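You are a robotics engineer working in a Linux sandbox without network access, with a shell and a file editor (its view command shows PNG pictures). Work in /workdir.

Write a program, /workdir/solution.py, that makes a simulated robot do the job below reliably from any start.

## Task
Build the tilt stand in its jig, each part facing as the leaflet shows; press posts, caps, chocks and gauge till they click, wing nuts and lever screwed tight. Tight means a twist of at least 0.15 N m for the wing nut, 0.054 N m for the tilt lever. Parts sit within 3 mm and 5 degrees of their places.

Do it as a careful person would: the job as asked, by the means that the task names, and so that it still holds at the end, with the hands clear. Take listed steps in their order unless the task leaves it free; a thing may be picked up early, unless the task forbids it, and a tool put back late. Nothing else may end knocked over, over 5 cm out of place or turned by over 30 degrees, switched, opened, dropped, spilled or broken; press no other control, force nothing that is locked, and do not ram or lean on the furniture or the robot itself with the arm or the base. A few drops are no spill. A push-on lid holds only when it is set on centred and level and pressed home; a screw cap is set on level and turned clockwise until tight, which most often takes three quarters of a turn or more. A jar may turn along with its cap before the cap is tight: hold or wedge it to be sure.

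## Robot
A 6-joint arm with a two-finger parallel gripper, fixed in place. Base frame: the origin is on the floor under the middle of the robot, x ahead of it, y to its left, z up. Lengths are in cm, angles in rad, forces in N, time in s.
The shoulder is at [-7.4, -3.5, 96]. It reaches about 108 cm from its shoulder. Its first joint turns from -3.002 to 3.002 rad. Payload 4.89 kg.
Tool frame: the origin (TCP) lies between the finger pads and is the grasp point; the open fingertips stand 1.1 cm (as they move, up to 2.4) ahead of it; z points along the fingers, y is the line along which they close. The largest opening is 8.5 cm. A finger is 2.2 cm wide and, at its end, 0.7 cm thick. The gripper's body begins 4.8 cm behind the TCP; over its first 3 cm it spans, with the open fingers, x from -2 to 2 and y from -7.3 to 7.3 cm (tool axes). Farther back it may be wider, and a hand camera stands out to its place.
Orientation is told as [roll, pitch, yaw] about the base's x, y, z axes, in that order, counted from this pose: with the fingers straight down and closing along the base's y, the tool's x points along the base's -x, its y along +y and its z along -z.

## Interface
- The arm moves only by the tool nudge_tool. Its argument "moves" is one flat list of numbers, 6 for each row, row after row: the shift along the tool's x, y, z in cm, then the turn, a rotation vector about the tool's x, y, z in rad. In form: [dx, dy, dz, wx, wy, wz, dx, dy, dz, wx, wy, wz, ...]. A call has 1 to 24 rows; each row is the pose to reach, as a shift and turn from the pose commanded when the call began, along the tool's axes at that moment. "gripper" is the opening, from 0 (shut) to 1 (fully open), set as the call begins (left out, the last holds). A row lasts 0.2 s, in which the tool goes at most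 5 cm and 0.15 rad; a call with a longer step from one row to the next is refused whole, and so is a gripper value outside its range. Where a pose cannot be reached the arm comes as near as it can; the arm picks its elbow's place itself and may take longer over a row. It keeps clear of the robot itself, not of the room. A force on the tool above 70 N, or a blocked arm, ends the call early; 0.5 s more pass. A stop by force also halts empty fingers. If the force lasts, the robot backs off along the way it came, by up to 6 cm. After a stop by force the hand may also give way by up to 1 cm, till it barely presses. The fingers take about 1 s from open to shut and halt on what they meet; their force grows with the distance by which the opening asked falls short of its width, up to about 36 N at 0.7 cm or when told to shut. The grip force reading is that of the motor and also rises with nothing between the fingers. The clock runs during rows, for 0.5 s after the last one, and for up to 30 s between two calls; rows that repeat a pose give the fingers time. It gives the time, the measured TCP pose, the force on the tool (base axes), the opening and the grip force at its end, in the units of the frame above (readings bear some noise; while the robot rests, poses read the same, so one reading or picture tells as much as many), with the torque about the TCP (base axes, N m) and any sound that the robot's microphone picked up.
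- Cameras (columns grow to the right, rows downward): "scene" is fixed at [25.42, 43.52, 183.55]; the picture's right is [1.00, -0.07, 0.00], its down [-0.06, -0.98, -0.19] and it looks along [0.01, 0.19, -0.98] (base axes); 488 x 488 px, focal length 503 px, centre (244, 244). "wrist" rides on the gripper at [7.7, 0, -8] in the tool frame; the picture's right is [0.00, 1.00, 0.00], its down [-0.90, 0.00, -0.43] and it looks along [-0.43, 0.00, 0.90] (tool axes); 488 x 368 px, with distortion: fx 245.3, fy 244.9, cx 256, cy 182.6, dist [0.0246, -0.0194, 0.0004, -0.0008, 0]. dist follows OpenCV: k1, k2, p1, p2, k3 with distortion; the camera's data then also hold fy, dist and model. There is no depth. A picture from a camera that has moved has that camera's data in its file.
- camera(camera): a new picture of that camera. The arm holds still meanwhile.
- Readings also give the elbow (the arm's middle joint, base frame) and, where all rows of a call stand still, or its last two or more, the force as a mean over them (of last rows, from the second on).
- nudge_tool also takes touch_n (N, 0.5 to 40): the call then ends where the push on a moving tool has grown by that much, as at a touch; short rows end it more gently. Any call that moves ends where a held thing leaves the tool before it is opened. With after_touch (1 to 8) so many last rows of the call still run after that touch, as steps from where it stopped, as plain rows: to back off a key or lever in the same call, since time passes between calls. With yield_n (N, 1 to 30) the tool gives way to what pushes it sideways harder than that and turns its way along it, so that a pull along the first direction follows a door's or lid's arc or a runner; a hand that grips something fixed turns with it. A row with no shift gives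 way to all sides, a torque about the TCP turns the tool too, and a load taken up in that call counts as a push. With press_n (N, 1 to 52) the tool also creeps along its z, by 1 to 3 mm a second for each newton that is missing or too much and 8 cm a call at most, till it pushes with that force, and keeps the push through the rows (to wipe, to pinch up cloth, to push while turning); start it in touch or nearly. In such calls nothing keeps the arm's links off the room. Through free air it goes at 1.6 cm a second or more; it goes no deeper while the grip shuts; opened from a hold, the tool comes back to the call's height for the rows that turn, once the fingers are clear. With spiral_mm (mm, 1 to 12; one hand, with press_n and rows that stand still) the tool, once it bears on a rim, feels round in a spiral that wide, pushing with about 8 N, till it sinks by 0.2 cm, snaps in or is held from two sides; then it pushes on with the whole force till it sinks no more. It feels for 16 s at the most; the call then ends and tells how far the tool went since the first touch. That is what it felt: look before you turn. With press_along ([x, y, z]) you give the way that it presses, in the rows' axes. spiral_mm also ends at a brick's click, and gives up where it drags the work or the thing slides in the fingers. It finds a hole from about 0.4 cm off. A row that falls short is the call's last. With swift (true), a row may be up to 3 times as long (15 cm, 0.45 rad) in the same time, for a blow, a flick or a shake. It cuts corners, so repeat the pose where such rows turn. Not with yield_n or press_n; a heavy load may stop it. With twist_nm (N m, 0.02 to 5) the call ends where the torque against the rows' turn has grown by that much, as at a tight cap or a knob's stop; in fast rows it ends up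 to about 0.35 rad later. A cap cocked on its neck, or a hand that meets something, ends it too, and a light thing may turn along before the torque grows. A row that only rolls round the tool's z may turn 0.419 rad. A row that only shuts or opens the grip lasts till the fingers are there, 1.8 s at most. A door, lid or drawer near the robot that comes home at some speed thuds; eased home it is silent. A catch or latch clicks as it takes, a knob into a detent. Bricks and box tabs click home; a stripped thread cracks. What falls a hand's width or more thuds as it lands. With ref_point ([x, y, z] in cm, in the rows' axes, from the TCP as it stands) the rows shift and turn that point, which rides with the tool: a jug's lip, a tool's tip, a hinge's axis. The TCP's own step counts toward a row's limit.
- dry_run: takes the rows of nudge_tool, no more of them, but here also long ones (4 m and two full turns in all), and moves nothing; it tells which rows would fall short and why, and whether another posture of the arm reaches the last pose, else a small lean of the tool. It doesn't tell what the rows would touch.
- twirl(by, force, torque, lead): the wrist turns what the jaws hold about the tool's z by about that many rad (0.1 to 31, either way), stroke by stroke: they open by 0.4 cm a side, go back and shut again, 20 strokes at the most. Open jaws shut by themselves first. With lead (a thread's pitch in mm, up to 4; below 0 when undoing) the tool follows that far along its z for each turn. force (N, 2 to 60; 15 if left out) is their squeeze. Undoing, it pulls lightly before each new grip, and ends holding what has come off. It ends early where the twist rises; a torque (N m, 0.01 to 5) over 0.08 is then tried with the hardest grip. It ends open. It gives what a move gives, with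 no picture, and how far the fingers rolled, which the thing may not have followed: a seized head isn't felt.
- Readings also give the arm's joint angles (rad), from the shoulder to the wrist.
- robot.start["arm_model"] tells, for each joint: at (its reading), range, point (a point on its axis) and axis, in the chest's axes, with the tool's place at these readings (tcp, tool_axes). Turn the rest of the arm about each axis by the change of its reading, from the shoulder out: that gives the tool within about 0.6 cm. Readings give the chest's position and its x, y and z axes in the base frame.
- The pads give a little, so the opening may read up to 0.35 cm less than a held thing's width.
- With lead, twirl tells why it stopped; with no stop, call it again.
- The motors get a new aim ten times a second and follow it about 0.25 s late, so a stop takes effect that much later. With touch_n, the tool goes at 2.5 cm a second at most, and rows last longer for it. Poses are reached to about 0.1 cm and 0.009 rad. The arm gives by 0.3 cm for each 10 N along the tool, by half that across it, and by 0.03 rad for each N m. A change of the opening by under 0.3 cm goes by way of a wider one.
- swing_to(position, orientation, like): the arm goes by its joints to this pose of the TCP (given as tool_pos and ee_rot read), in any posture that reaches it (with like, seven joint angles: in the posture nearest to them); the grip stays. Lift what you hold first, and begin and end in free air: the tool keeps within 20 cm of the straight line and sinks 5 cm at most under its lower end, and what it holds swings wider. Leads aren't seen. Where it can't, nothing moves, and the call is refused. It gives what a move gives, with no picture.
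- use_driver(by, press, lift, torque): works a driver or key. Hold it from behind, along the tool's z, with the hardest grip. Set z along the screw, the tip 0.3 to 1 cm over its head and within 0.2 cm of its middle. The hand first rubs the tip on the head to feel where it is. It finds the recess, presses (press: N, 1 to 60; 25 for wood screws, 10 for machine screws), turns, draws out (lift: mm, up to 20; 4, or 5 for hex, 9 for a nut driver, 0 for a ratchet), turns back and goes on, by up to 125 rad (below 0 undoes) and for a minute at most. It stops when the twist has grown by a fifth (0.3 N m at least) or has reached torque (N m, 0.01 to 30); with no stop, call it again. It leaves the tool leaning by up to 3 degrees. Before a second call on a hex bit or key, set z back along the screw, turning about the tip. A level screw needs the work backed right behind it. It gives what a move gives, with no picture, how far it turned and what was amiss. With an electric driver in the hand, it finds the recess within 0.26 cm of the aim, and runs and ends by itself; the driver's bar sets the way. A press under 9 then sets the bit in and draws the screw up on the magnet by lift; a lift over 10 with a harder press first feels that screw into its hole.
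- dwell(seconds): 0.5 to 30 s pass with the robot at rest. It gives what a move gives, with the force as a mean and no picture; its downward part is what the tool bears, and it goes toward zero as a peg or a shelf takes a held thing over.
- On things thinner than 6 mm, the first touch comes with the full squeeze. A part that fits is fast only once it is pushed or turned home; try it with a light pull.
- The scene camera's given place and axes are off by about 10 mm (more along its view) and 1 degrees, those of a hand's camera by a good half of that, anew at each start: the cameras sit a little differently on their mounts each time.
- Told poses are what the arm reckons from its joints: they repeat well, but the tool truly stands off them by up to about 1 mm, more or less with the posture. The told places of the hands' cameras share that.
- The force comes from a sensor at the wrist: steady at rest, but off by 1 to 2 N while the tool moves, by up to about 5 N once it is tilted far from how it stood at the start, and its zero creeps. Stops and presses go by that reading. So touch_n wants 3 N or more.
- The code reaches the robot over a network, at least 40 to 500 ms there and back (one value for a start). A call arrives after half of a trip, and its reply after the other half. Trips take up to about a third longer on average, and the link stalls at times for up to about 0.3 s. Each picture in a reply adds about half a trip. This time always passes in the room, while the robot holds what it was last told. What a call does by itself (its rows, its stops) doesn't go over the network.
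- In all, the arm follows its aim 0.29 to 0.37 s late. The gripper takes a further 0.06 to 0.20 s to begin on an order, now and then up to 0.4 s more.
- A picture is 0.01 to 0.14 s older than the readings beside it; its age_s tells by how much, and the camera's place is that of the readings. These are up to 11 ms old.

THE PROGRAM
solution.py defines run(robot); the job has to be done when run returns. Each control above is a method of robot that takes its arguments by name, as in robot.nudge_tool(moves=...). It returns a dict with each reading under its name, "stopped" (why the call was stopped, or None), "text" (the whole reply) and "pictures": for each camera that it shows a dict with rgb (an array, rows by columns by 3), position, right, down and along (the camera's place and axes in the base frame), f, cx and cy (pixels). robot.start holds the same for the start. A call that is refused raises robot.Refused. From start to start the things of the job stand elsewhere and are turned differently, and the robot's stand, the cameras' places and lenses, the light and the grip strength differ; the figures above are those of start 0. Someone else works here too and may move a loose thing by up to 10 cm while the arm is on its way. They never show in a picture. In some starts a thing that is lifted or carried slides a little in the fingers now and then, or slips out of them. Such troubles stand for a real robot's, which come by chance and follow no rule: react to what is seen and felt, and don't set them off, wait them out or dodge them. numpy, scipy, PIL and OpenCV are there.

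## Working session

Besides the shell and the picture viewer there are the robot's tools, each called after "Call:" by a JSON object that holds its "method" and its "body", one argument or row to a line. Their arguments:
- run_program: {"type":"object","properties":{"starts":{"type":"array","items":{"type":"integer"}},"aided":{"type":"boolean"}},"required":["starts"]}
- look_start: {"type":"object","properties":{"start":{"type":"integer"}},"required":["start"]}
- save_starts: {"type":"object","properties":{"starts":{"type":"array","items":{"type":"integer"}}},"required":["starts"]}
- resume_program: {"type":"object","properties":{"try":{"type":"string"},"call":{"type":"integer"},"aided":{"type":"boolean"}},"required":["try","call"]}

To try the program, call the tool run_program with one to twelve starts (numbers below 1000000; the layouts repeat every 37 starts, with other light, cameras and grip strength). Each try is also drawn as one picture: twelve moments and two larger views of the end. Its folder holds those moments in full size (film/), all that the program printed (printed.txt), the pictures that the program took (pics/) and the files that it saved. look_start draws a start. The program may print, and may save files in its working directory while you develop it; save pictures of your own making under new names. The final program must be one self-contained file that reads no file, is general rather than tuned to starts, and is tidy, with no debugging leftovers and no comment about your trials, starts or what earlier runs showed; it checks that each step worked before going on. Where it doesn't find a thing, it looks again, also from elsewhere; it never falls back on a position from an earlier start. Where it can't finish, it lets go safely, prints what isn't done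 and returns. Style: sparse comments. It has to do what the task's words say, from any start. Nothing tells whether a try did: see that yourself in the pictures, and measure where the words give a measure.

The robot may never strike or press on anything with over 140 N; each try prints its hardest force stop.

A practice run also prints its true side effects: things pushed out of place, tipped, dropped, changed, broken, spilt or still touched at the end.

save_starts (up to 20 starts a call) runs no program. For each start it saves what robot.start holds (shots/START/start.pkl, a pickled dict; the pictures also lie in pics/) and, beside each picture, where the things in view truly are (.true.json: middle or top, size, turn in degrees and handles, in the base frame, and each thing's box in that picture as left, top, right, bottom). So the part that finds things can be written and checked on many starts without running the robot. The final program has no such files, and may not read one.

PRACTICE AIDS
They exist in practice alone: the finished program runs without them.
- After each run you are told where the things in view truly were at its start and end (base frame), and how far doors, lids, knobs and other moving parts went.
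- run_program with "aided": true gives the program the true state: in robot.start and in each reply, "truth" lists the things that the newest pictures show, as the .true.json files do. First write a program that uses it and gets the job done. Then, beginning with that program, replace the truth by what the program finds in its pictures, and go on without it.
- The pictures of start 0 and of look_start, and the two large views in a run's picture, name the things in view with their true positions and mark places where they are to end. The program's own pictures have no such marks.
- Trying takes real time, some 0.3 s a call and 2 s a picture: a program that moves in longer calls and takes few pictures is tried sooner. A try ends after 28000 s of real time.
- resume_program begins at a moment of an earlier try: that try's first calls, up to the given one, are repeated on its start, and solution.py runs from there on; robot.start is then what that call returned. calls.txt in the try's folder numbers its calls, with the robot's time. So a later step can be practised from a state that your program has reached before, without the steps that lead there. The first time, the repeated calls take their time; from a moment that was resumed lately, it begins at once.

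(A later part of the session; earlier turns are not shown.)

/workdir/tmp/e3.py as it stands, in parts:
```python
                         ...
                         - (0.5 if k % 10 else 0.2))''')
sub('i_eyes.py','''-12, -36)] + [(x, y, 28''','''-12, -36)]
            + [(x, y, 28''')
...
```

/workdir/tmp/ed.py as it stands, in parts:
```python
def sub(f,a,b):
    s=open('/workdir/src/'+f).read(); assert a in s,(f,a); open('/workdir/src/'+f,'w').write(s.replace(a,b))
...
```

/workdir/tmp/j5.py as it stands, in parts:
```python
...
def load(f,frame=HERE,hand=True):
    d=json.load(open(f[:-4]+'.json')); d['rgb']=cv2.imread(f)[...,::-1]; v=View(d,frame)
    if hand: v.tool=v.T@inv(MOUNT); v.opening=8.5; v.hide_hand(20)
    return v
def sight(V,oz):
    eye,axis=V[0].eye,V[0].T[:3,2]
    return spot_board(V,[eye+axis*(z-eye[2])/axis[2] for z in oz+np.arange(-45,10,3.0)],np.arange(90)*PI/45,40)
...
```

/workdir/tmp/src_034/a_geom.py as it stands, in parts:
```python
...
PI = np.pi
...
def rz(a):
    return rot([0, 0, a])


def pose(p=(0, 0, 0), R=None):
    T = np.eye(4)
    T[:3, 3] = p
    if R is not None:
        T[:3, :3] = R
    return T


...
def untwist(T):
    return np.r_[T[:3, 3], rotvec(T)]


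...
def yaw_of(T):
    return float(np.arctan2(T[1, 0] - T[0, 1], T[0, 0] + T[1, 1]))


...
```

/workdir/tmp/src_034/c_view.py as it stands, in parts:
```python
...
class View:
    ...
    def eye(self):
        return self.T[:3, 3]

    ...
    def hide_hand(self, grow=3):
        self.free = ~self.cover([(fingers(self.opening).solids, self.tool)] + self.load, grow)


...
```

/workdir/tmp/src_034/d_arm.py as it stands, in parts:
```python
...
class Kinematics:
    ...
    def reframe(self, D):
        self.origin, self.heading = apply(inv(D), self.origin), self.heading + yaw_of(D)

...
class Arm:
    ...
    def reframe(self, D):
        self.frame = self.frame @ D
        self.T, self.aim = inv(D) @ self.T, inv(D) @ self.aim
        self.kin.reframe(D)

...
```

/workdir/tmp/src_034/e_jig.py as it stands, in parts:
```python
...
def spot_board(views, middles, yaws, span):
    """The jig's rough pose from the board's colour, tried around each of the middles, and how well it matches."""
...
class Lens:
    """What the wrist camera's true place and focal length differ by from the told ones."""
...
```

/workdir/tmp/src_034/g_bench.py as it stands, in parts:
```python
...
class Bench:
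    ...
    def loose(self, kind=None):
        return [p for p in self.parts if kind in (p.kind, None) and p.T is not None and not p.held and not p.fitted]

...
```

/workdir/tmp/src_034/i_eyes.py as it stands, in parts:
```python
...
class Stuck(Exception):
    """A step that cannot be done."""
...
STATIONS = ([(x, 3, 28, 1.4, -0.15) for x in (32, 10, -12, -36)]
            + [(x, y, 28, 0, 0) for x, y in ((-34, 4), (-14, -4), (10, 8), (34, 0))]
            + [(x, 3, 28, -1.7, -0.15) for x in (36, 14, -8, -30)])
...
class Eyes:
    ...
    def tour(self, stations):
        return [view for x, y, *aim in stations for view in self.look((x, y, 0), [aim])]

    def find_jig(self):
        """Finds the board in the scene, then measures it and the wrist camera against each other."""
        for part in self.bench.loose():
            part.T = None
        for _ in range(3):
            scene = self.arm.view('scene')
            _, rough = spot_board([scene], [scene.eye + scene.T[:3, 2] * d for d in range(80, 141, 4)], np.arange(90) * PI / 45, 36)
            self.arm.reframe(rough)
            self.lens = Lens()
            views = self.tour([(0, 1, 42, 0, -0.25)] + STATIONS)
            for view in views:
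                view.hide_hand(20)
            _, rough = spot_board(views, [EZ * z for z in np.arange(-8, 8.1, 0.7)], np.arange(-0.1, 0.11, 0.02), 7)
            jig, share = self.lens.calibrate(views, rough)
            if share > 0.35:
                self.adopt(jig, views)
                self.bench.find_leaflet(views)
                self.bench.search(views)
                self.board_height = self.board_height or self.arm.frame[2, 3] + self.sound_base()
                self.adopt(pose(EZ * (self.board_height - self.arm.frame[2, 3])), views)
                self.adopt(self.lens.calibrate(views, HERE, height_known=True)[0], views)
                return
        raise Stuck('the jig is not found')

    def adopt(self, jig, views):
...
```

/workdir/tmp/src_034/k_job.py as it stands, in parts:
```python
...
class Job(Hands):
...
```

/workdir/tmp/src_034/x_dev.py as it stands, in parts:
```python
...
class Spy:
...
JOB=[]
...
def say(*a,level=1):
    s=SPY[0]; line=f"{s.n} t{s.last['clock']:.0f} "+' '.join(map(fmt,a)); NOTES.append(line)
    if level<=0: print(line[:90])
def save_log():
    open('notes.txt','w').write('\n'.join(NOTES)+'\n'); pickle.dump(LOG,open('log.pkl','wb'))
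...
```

```bash
cd /workdir/tmp; cat ed.py; python3 - <<'E'
from ed import *
sub('i_eyes.py','''    def find_jig(self):
        """Finds the board in the scene, then measures it and the wrist camera against each other."""
        for part in self.bench.loose():
            part.T = None
        for _ in range(3):
            scene = self.arm.view('scene')
            _, rough = spot_board([scene], [scene.eye + scene.T[:3, 2] * d for d in range(80, 141, 4)], np.arange(90) * PI / 45, 36)
            self.arm.reframe(rough)
            self.lens = Lens()
            views = self.tour([(0, 1, 42, 0, -0.25)] + STATIONS)
            for view in views:
''','''    def sight(self, view):
        """Seeks the board in one picture, turned any way and at any height that a bench may have."""
        axis, heights = view.T[:3, 2], self.arm.kin.origin[2] + np.arange(-45, 10, 3)
        return spot_board([view], [view.eye + axis * (z - view.eye[2]) / axis[2] for z in heights], np.arange(90) * PI / 45, 40)

    def overview(self):
        """Puts the frame roughly on the jig, and gives a picture from above that bears it out."""
        for x in (0, 15, -15):
            score, jig = self.sight(self.arm.view('scene'))
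            for _ in range(3):
                self.arm.reframe(jig)
                views = self.tour([(x, 1, 42 if score > 0.4 else 65, 0, -0.25)])
                if not views:
                    break
                views[0].hide_hand(20)
                score, jig = self.sight(views[0])
                say('overview', round(score, 2), untwist(jig)) #dbg
                if score > 0.4 and abs(jig[:3, 3]).max() < 6.5 and abs(yaw_of(jig)) < 0.09:
                    return views[0]
        raise Stuck('the jig is not found')

    def find_jig(self):
        """Measures the board and the wrist camera against each other, and looks for the parts."""
        for part in self.bench.loose():
            part.T = None
        for _ in range(3):
            self.lens = Lens()
            views = [self.overview()] + self.tour(STATIONS)
            for view in views:
''')
sub('i_eyes.py',"""                return
        raise Stuck('the jig is not found')""","""                return
        raise Stuck('the edges of the jig cannot be made out')""")
E
cd ..; sed -n 60,110p src/i_eyes.py; cat build.sh; cat src/y_inj.py; cat src/y_dev.py; cat src/x_dev.py
```

```text
def sub(f,a,b):
    s=open('/workdir/src/'+f).read(); assert a in s,(f,a); open('/workdir/src/'+f,'w').write(s.replace(a,b))
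def between(f,a,b,new):
    s=open('/workdir/src/'+f).read(); i=s.index(a); j=s.index(b,i) if b else len(s); open('/workdir/src/'+f,'w').write(s[:i]+new+s[j:])

    def tour(self, stations):
        return [view for x, y, *aim in stations for view in self.look((x, y, 0), [aim])]

    def sight(self, view):
        """Seeks the board in one picture, turned any way and at any height that a bench may have."""
        axis, heights = view.T[:3, 2], self.arm.kin.origin[2] + np.arange(-45, 10, 3)
        return spot_board([view], [view.eye + axis * (z - view.eye[2]) / axis[2] for z in heights], np.arange(90) * PI / 45, 40)

    def overview(self):
        """Puts the frame roughly on the jig, and gives a picture from above that bears it out."""
        for x in (0, 15, -15):
            score, jig = self.sight(self.arm.view('scene'))
            for _ in range(3):
                self.arm.reframe(jig)
                views = self.tour([(x, 1, 42 if score > 0.4 else 65, 0, -0.25)])
                if not views:
                    break
                views[0].hide_hand(20)
                score, jig = self.sight(views[0])
                say('overview', round(score, 2), untwist(jig)) #dbg
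                if score > 0.4 and abs(jig[:3, 3]).max() < 6.5 and abs(yaw_of(jig)) < 0.09:
                    return views[0]
        raise Stuck('the jig is not found')

    def find_jig(self):
        """Measures the board and the wrist camera against each other, and looks for the parts."""
        for part in self.bench.loose():
            part.T = None
        for _ in range(3):
            self.lens = Lens()
            views = [self.overview()] + self.tour(STATIONS)
            for view in views:
                view.hide_hand(20)
            _, rough = spot_board(views, [EZ * z for z in np.arange(-8, 8.1, 0.7)], np.arange(-0.1, 0.11, 0.02), 7)
            jig, share = self.lens.calibrate(views, rough)
            if share > 0.35:
                self.adopt(jig, views)
                self.bench.find_leaflet(views)
                self.bench.search(views)
                self.board_height = self.board_height or self.arm.frame[2, 3] + self.sound_base()
                self.adopt(pose(EZ * (self.board_height - self.arm.frame[2, 3])), views)
                self.adopt(self.lens.calibrate(views, HERE, height_known=True)[0], views)
                return
        raise Stuck('the edges of the jig cannot be made out')

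    def adopt(self, jig, views):
        jig = level(jig)
        self.arm.reframe(jig)
        self.lens.offset = self.lens.offset @ jig[:3, :3]
        for view, slack in zip(views, self.lens.slacks):
#!/bin/bash
cd /workdir
if [ "$1" = final ]; then cat src/[a-w]_*.py | grep -v '#dbg$' > solution.py; else cat src/[a-w]_*.py src/x_dev.py ${1:-src/y_dev.py} > solution.py; fi
python3 -m py_compile solution.py; date
def run(robot):
    robot=Spy(robot); job=Job(robot); JOB.append(job)
    rng=np.random.default_rng(int(abs(robot.start['pictures']['scene']['position'][0])*100))
    orig=job.carry; dropped=[]
    odds=dict(upright=0.15,washer=0.2,nut=0.2,post=0.25,platform=0.3,cap=0.25,chock=0.3,gauge=0.5,lever=0.7)
    def carry(tool):
        arm,hold=job.arm,job.hold
        if len(dropped)<5 and hold.part not in dropped and rng.random()<odds[hold.part.kind]:
            poses=[]; arm.aim=start=arm.T
            for g in job.plan.route(arm.T,tool,[arm.opening],hold):
                poses+=arm.kin.path(start,g,1.5 if hold.part.kind=='platform' else 4.0); start=g
            k=int(rng.integers(len(poses)//3,len(poses)))+1
            dropped.append(hold.part)
            if arm.rows(poses[:k]):
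                say('INJECT',hold.part.kind,arm.T[:3,3],level=0)
                arm.rows(poses[k:k+3]+[poses[min(k+2,len(poses)-1)]]*2,jaw=hold.width+1.2)
                arm.move(shifted(arm.T,EZ*4),hold=1)
                arm.grip(0)
            if not job.still_held(): return False
        return orig(tool)
    job.carry=carry
    try: job.run()
    except Exception: NOTES.append(traceback.format_exc()); print(NOTES[-1][-400:])
    finally: print('cpu',round(time.process_time()),'real',round(time.time()-robot.t0)); save_log()
def run(robot):
    robot=Spy(robot); job=Job(robot); JOB.append(job)
    try: job.run()
    except Exception: NOTES.append(traceback.format_exc()); print(NOTES[-1][-400:])
    finally: print('cpu',round(time.process_time()),'real',round(time.time()-robot.t0)); save_log()


import pickle,time,json,traceback
LOG=[]; NOTES=[]; SPY=[]
class Spy:
    def __init__(s,r): s.r=r; s.start=r.start; s.Refused=r.Refused; s.last=r.start; LOG.append(('start',r.start)); s.tag=''; s.n=0; SPY.append(s); s.t0=time.time()
    def __getattr__(s,name):
        def f(**kw):
            o=getattr(s.r,name)(**kw); s.n+=1
            if name=='camera': LOG.append(('cam:'+s.tag,dict(o,_last=s.last,_n=s.n,_state=state())))
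            else:
                LOG.append((name,dict(o,_kw=kw,_n=s.n)))
                if 'tool_pos' in o: s.last=o
                ex=[l for l in o['text'].split('\n') if not l.startswith(KNOWN)]
                if ex: say('   >',' | '.join(ex)[:200],level=2)
            return o
        return f
JOB=[]
def state():
    j=JOB[0]; h=j.hold
    return dict(frame=j.arm.frame,lens=dict(j.lens.__dict__),leaflet=j.bench.leaflet,parts=[(p.T,p.held,p.fitted) for p in j.bench.parts],
        slots=[j.bench.parts.index(s.part) if s.part else None for s in j.slots],
        hold=h and (j.bench.parts.index(h.part),h.G,h.width,h.opening,h.goal,h.release))
def restore(j,s):
    j.arm.reframe(inv(j.arm.frame)@s['frame']); j.lens.__dict__=dict(s['lens']); j.bench.leaflet=s['leaflet']
    for p,q in zip(j.bench.parts,s['parts']): p.T,p.held,p.fitted=q
    for p,q in zip(j.slots,s['slots']): p.part=None if q is None else j.bench.parts[q]
    j.hold=None
    if s['hold']:
        i,G,w,o,g,r=s['hold']; j.hold=Hold(j.bench.parts[i],G,w,o); j.hold.goal,j.hold.release=g,r
def fmt(x):
    if isinstance(x,np.ndarray): return '['+' '.join(fmt(v) for v in x)+']'
    return f'{x:.3f}'.rstrip('0').rstrip('.') if isinstance(x,(float,np.floating)) else str(x)
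def say(*a,level=1):
    s=SPY[0]; line=f"{s.n} t{s.last['clock']:.0f} "+' '.join(map(fmt,a)); NOTES.append(line)
    if level<=0: print(line[:90])
def save_log():
    open('notes.txt','w').write('\n'.join(NOTES)+'\n'); pickle.dump(LOG,open('log.pkl','wb'))
def jig_from_truth(T):
    b=[t for t in T if t['name']=='stand base']
    if b: return pose(np.r_[b[0]['centre'][:2],75.8],rz(np.radians(b[0]['yaw'])))
    ps=[t for t in T if t['name']=='rest post']; R=rz(np.radians(ps[0]['yaw']))
    p=min(ps,key=lambda t:(R.T@t['centre'])[0]); o=np.array(p['centre'])-R@[16,-9,0]; o[2]=75.8
    return pose(o,R)
KNOWN=('clock','tool_pos','ee_rot','force','torque','opening','gripper_force','joint angles','elbow','joints allow','chest','mean force')
STARTS={0: [25.42, 43.52, 183.55], 1: [61.1, 7.16, 180.13], 2: [37.68, 33.55, 174.91], 3: [48.16, -10.79, 173.64], 4: [54.16, 0.99, 175.34], 5: [29.54, 29.41, 173.93], 6: [34.71, 23.85, 181.24], 7: [65.46, -1.87, 178.93], 8: [52.13, 7.82, 181.88], 9: [45.47, -0.57, 181.45], 10: [65.34, 10.44, 179.38], 11: [10.59, 45.78, 178.92], 12: [60.97, 5.87, 176.96], 13: [27.67, 41.36, 181.02], 14: [49.04, 31.56, 173.81], 15: [40.52, 29.07, 176.96], 16: [69.29, -3.85, 179.52], 17: [44.28, 24.41, 180.4], 18: [31.37, 51.72, 180.39], 19: [51.24, 29.62, 177.86], 20: [41.59, 13.61, 177.04], 21: [80.59, -29.85, 165.62], 22: [32.9, 19.11, 176.7], 23: [45.48, 44.36, 178.17], 24: [42.67, 18.07, 175.82], 25: [36.21, 21.32, 177.61], 26: [0.79, 44.82, 175.54], 27: [5.46, 30.88, 157.49], 28: [46.36, 13.74, 179.47], 29: [46.44, 21.98, 183.2], 30: [19.19, 28.93, 180.53], 31: [55.08, 46.46, 175.74], 32: [24.85, 36.32, 183.31], 33: [22.41, 9.08, 175.8], 34: [63.12, -26.44, 207.06], 35: [37.96, 27.91, 177.57], 36: [24.23, 23.19, 176.07], 37: [35.31, 46.3, 181.39], 38: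 [89.6, -24.43, 163.02], 39: [15.86, 15.13, 204.92]}
def start_no(robot):
    p=robot.start['pictures']['scene']['position']; return next((s for s,q in STARTS.items() if norm(np.subtract(p,q))<0.02),None)
```

```bash
cd /workdir; cat > src/y_sight.py <<'E'
def run(robot):
    robot=Spy(robot); job=Job(robot); JOB.append(job)
    k=int(abs(robot.start['pictures']['scene']['position'][0])*100)%4
    orig=job.sight; n=[0]
    def sight(view):
        score,jig=orig(view); n[0]+=1
        if n[0]==1:
            score,jig=[(score,jig@pose((18,-10,25))),(0.2,jig@pose((-25,10,-12),rz(1.0))),(score,jig@pose((3,0,0),rz(PI))),(0.3,jig@pose((20,0,0),rz(-0.6)))][k]
            say('WRONG SIGHT',k,level=0)
        else: say('sight',score,untwist(jig)[[0,1,2,5]],level=0)
        return score,jig
    job.sight=sight
    fit=job.fit
    def fit2(slot):
        fit(slot)
        if slot.name in ('platform',):
            job.find_jig()
    job.fit=fit2
    try: job.run()
    except Exception: NOTES.append(traceback.format_exc()); print(NOTES[-1][-400:])
    finally: print('cpu',round(time.process_time()),'real',round(time.time()-robot.t0)); save_log()
E
./build.sh src/y_sight.py; for s in 1032 5069 5020 5086 5060 5091 5111; do python3 -c "
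import json;p=json.load(open('/workdir/shots/$s/pics/000_scene.json'))['position'];print($s,int(abs(p[0])*100)%4)"; done
```

```text
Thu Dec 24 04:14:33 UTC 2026
1032 2
5069 3
5020 3
5086 3
5060 2
5091 0
5111 0
```

```bash
cd /workdir; for s in 5010 5037 5066 5133 5072 5025 5110; do python3 -c "
import json;p=json.load(open('/workdir/shots/$s/pics/000_scene.json'))['position'];print($s,int(abs(p[0])*100)%4)"; done
```

```text
5010 0
5037 0
5066 2
5133 0
5072 2
5025 2
5110 1
```

Call:
{"method": "run_program", "body": {
  "starts": [1032,5069,5091,5110],
  "aided": true
}}

```text
start 1032: the program ran to its end; ended at 1067 s after 595 calls; force stops 0; side effects: none; picture: runs/042_start1032/film.png
truly, at the start (base frame, cm): bearing upright middle [27.7, 47.8, 78.1], turned -126.0 degrees; thick washer middle [31.6, 34.2, 76.8], turned -45.0 degrees; bearing upright middle [46.7, 55.3, 78.9], turned 91.0 degrees; thick washer middle [36.0, 38.5, 76.8], turned -45.0 degrees; tilt platform middle [78.3, 14.2, 78.0], turned -45.0 degrees; wing nut middle [33.2, 28.9, 76.7], turned -7.0 degrees; rest post middle [61.9, 5.3, 78.5], turned -45.0 degrees; wing nut middle [36.1, 25.0, 76.7], turned -80.0 degrees; rest post middle [65.4, 1.8, 78.5], turned -45.0 degrees; bearing cap middle [45.0, 31.4, 76.5], turned -77.0 degrees; wheel chock middle [58.8, 36.8, 76.6], turned 141.0 degrees; bearing cap middle [66.0, 29.8, 76.5], turned 15.0 degrees; wheel chock middle [39.0, 19.5, 74.8], turned -152.0 degrees; angle gauge middle [22.1, 41.9, 75.0], turned -94.0 degrees; tilt lever middle [55.9, 8.2, 79.2], turned -110.0 degrees; stand base middle [56.9, 23.0, 77.3], turned -45.0 degrees
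truly, at the end (base frame, cm): bearing upright middle [64.3, 17.9, 79.8], turned -45.0 degrees; thick washer middle [66.9, 20.4, 77.6], turned 127.0 degrees; bearing upright middle [51.9, 30.3, 79.8], turned -45.0 degrees; thick washer middle [54.4, 32.8, 77.6], turned -60.0 degrees; tilt platform middle [56.3, 21.3, 82.5], turned -45.0 degrees; wing nut middle [66.8, 20.4, 78.7], turned -49.0 degrees; wing nut middle [54.4, 32.9, 78.7], turned 144.0 degrees; rest post middle [56.4, 16.1, 79.4], turned -65.0 degrees; bearing cap middle [50.7, 29.2, 83.0], turned -45.0 degrees; wheel chock middle [51.8, 25.4, 83.5], turned -45.0 degrees; bearing cap middle [63.1, 16.7, 83.0], turned -46.0 degrees; wheel chock middle [59.2, 17.8, 83.5], turned -46.0 degrees; angle gauge middle [51.8, 17.9, 84.1], turned -46.0 degrees; tilt lever middle [64.4, 15.4, 85.8], turned -130.0 degrees; stand base middle [56.9, 23.0, 77.3], turned -45.0 degrees; blue project board middle [58.7, 24.7, 75.8], turned -45.0 degrees
1 t0 WRONG SIGHT 2
3 t5 sight 0.65 [1.981 -2.052 0 3.142]
5 t10 sight 0.623 [0.922 1.009 0 0]
340 t633 sight 0.79 [-0.622 -2.102 -0.776 0]
342 t637 sight 0.605 [1.114 1.841 0 0]
The tilt stand is built.
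Clicks: 7. Twists: left wing nut 0.46 N m, right wing nut 0.42 N m, lever 0.39 N m
cpu 61 real 1479

start 5069: the program ran to its end; ended at 1214 s after 706 calls; force stops 0; side effects: none; picture: runs/042_start5069/film.png
truly, at the start (base frame, cm): bearing upright middle [9.0, 56.0, 77.1], turned 94.0 degrees; thick washer middle [3.2, 61.5, 76.8], turned 0.0 degrees; bearing upright middle [-9.0, 75.6, 78.0], turned -127.0 degrees; thick washer middle [3.2, 67.7, 76.8], turned 0.0 degrees; tilt platform middle [50.3, 80.4, 78.0], turned 0.0 degrees; wing nut middle [16.6, 84.6, 76.7], turned -55.0 degrees; rest post middle [45.0, 62.5, 78.5], turned 0.0 degrees; wing nut middle [16.5, 56.1, 74.6], turned 4.0 degrees; rest post middle [50.0, 62.5, 78.5], turned 0.0 degrees; bearing cap middle [8.6, 72.4, 76.5], turned -124.0 degrees; wheel chock middle [-9.8, 81.1, 74.8], turned 106.0 degrees; bearing cap middle [-9.8, 67.3, 74.7], turned -166.0 degrees; wheel chock middle [5.3, 80.8, 76.6], turned -10.0 degrees; angle gauge middle [24.3, 56.5, 75.5], turned 172.0 degrees; tilt lever middle [66.4, 70.0, 74.9], turned 118.0 degrees; stand base middle [29.0, 71.5, 77.3], turned 0.0 degrees
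truly, at the end (base frame, cm): bearing upright middle [20.2, 73.1, 79.8], turned 0.0 degrees; thick washer middle [37.9, 76.7, 77.6], turned 9.0 degrees; bearing upright middle [37.8, 73.1, 79.8], turned -1.0 degrees; thick washer middle [20.2, 76.7, 77.6], turned 52.0 degrees; tilt platform middle [29.8, 69.9, 82.5], turned 0.0 degrees; wing nut middle [20.2, 76.7, 78.7], turned -166.0 degrees; wing nut middle [37.8, 76.7, 78.7], turned 3.0 degrees; bearing cap middle [37.8, 71.5, 83.0], turned 180.0 degrees; wheel chock middle [34.3, 69.5, 83.5], turned 180.0 degrees; bearing cap middle [20.2, 71.5, 83.0], turned 0.0 degrees; wheel chock middle [23.7, 69.5, 83.5], turned 0.0 degrees; angle gauge middle [28.9, 64.3, 84.1], turned 0.0 degrees; tilt lever middle [39.7, 71.5, 85.8], turned -91.0 degrees; stand base middle [29.0, 71.5, 77.3], turned 0.0 degrees; blue project board middle [29.0, 74.0, 75.8], turned 0.0 degrees; tilt stand leaflet middle [26.4, 104.6, 87.3], turned -3.0 degrees
1 t0 WRONG SIGHT 3
3 t4 sight 0.697 [-20.428 -12.496 -3 0.559]
5 t8 sight 0.645 [0.111 -2.063 0 0.07]
408 t730 sight 0.476 [3.509 2.102 -3.876 0]
410 t734 sight 0.632 [-4.202 -1.905 -0 0]
The tilt stand is built.
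Clicks: 7. Twists: left wing nut 0.51 N m, right wing nut 0.44 N m, lever 0.32 N m
cpu 69 real 1612

start 5091: the program ran to its end; ended at 945 s after 558 calls; force stops 0; side effects: none; picture: runs/042_start5091/film.png
truly, at the start (base frame, cm): bearing upright middle [35.7, 41.8, 78.9], turned 18.0 degrees; thick washer middle [42.2, 37.7, 76.8], turned -45.0 degrees; bearing upright middle [49.6, 37.5, 78.9], turned -45.0 degrees; thick washer middle [46.6, 42.1, 76.8], turned -45.0 degrees; tilt platform middle [88.9, 17.7, 78.0], turned -45.0 degrees; wing nut middle [69.4, 46.3, 76.7], turned 127.0 degrees; rest post middle [72.5, 8.8, 78.5], turned -45.0 degrees; wing nut middle [51.5, 26.0, 76.7], turned -128.0 degrees; rest post middle [76.0, 5.3, 78.5], turned -45.0 degrees; bearing cap middle [64.0, 13.1, 76.5], turned -162.0 degrees; wheel chock middle [69.2, 39.7, 76.6], turned 134.0 degrees; bearing cap middle [54.4, 58.8, 76.5], turned -77.0 degrees; wheel chock middle [46.7, 51.3, 76.6], turned 78.0 degrees; angle gauge middle [60.7, 56.3, 77.3], turned -4.0 degrees; tilt lever middle [83.4, 6.3, 79.2], turned -114.0 degrees
truly, at the end (base frame, cm): bearing upright middle [74.9, 21.4, 79.8], turned -45.0 degrees; thick washer middle [77.4, 24.0, 77.6], turned -38.0 degrees; bearing upright middle [62.4, 33.9, 79.8], turned -45.0 degrees; thick washer middle [65.0, 36.4, 77.6], turned -17.0 degrees; tilt platform middle [66.9, 24.8, 82.5], turned -45.0 degrees; wing nut middle [65.0, 36.4, 78.7], turned 149.0 degrees; wing nut middle [77.4, 23.9, 78.7], turned -40.0 degrees; bearing cap middle [61.3, 32.7, 83.0], turned -45.0 degrees; wheel chock middle [62.3, 28.9, 83.5], turned 135.0 degrees; bearing cap middle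 [73.7, 20.3, 83.0], turned 135.0 degrees; wheel chock middle [69.8, 21.3, 83.5], turned -45.0 degrees; angle gauge middle [62.4, 21.4, 84.1], turned -45.0 degrees; tilt lever middle [75.0, 18.9, 85.8], turned -64.0 degrees; stand base middle [67.5, 26.5, 77.3], turned -45.0 degrees; blue project board middle [69.3, 28.3, 75.8], turned -45.0 degrees; tilt stand leaflet middle [94.3, 45.5, 87.3], turned -40.0 degrees
1 t0 WRONG SIGHT 0
3 t6 sight 0.667 [-15.57 6.663 -28 0]
5 t10 sight 0.596 [0.169 0.147 0 0]
335 t591 sight 0.75 [-2.425 3.23 2.174 0]
338 t597 sight 0.642 [2.068 -3.229 -3 0]
The tilt stand is built.
Clicks: 7. Twists: left wing nut 0.40 N m, right wing nut 0.40 N m, lever 0.19 N m
cpu 54 real 1350

start 5110: the program ran to its end; ended at 1029 s after 572 calls; force stops 0; side effects: none; picture: runs/042_start5110/film.png
truly, at the start (base frame, cm): bearing upright middle [48.1, 41.2, 78.9], turned -80.0 degrees; thick washer middle [38.7, 41.2, 76.8], turned -45.0 degrees; bearing upright middle [47.8, 58.2, 78.9], turned -71.0 degrees; thick washer middle [43.1, 45.6, 76.8], turned -45.0 degrees; tilt platform middle [85.3, 21.3, 78.0], turned -45.0 degrees; wing nut middle [43.9, 63.7, 74.9], turned -111.0 degrees; rest post middle [68.9, 12.4, 78.5], turned -45.0 degrees; wing nut middle [36.0, 36.4, 74.7], turned 118.0 degrees; rest post middle [72.5, 8.8, 78.5], turned -45.0 degrees; bearing cap middle [39.2, 48.1, 76.5], turned -136.0 degrees; wheel chock middle [64.5, 44.8, 76.6], turned 135.0 degrees; bearing cap middle [71.0, 41.7, 76.5], turned 139.0 degrees; wheel chock middle [45.7, 26.7, 74.8], turned -152.0 degrees; angle gauge middle [32.5, 44.3, 77.3], turned -16.0 degrees; tilt lever middle [60.3, 13.1, 77.4],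 turned 133.0 degrees; stand base middle [64.0, 30.1, 77.3], turned -45.0 degrees
truly, at the end (base frame, cm): bearing upright middle [58.9, 37.4, 79.8], turned -45.0 degrees; thick washer middle [73.9, 27.5, 77.6], turned -131.0 degrees; bearing upright middle [71.3, 25.0, 79.8], turned -46.0 degrees; thick washer middle [61.5, 40.0, 77.6], turned -56.0 degrees; tilt platform middle [63.4, 28.4, 82.5], turned -45.0 degrees; wing nut middle [61.5, 40.0, 78.7], turned -30.0 degrees; wing nut middle [73.9, 27.5, 78.7], turned 136.0 degrees; bearing cap middle [70.2, 23.8, 83.0], turned 135.0 degrees; wheel chock middle [58.9, 32.4, 83.5], turned 134.0 degrees; bearing cap middle [57.8, 36.3, 83.0], turned 135.0 degrees; wheel chock middle [66.3, 24.9, 83.5], turned -45.0 degrees; angle gauge middle [58.9, 25.0, 84.1], turned -46.0 degrees; tilt lever middle [71.5, 22.5, 85.8], turned -160.0 degrees; stand base middle [64.0, 30.1, 77.3], turned -45.0 degrees; blue project board middle [65.8, 31.8, 75.8], turned -45.0 degrees; tilt stand leaflet middle [83.9, 55.9, 87.3], turned -49.0 degrees
1 t0 WRONG SIGHT 1
3 t5 sight 0.512 [4.938 -27.991 15 -1.047]
5 t9 sight 0.601 [1.005 -0.114 0 0]
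357 t665 sight 0.642 [-1.742 -0.368 -0.827 0]
359 t670 sight 0.647 [1.726 0.073 0 0]
The tilt stand is built.
Clicks: 7. Twists: left wing nut 0.48 N m, right wing nut 0.45 N m, lever 0.36 N m
cpu 57 real 1412
```

```bash
cd /workdir; ./build.sh final; python3 tmp/lint.py; wc solution.py; md5sum solution.py; cp solution.py tmp/final_043.py; rm -rf tmp/src_043; cp -r src tmp/src_043; grep -n "say(\|truth\|#dbg\|open(" solution.py; awk 'length>135' solution.py | wc -l
```

```text
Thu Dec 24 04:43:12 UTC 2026
unused global _
unused global _
longest [(126, 1048), (127, 541), (127, 1000), (127, 1126), (127, 1909), (127, 2177), (128, 805), (128, 1256), (128, 1548), (128, 1617), (129, 249), (129, 280), (129, 958), (129, 1211), (129, 1350), (129, 1827), (129, 2199), (130, 506), (130, 801), (130, 1421), (130, 1994), (131, 1608), (132, 319), (132, 803), (132, 1683)]
comments 34 docstrings 112
  2206  14369 108905 solution.py
f6221603090e57256278e5d018b8d120  solution.py
0
```

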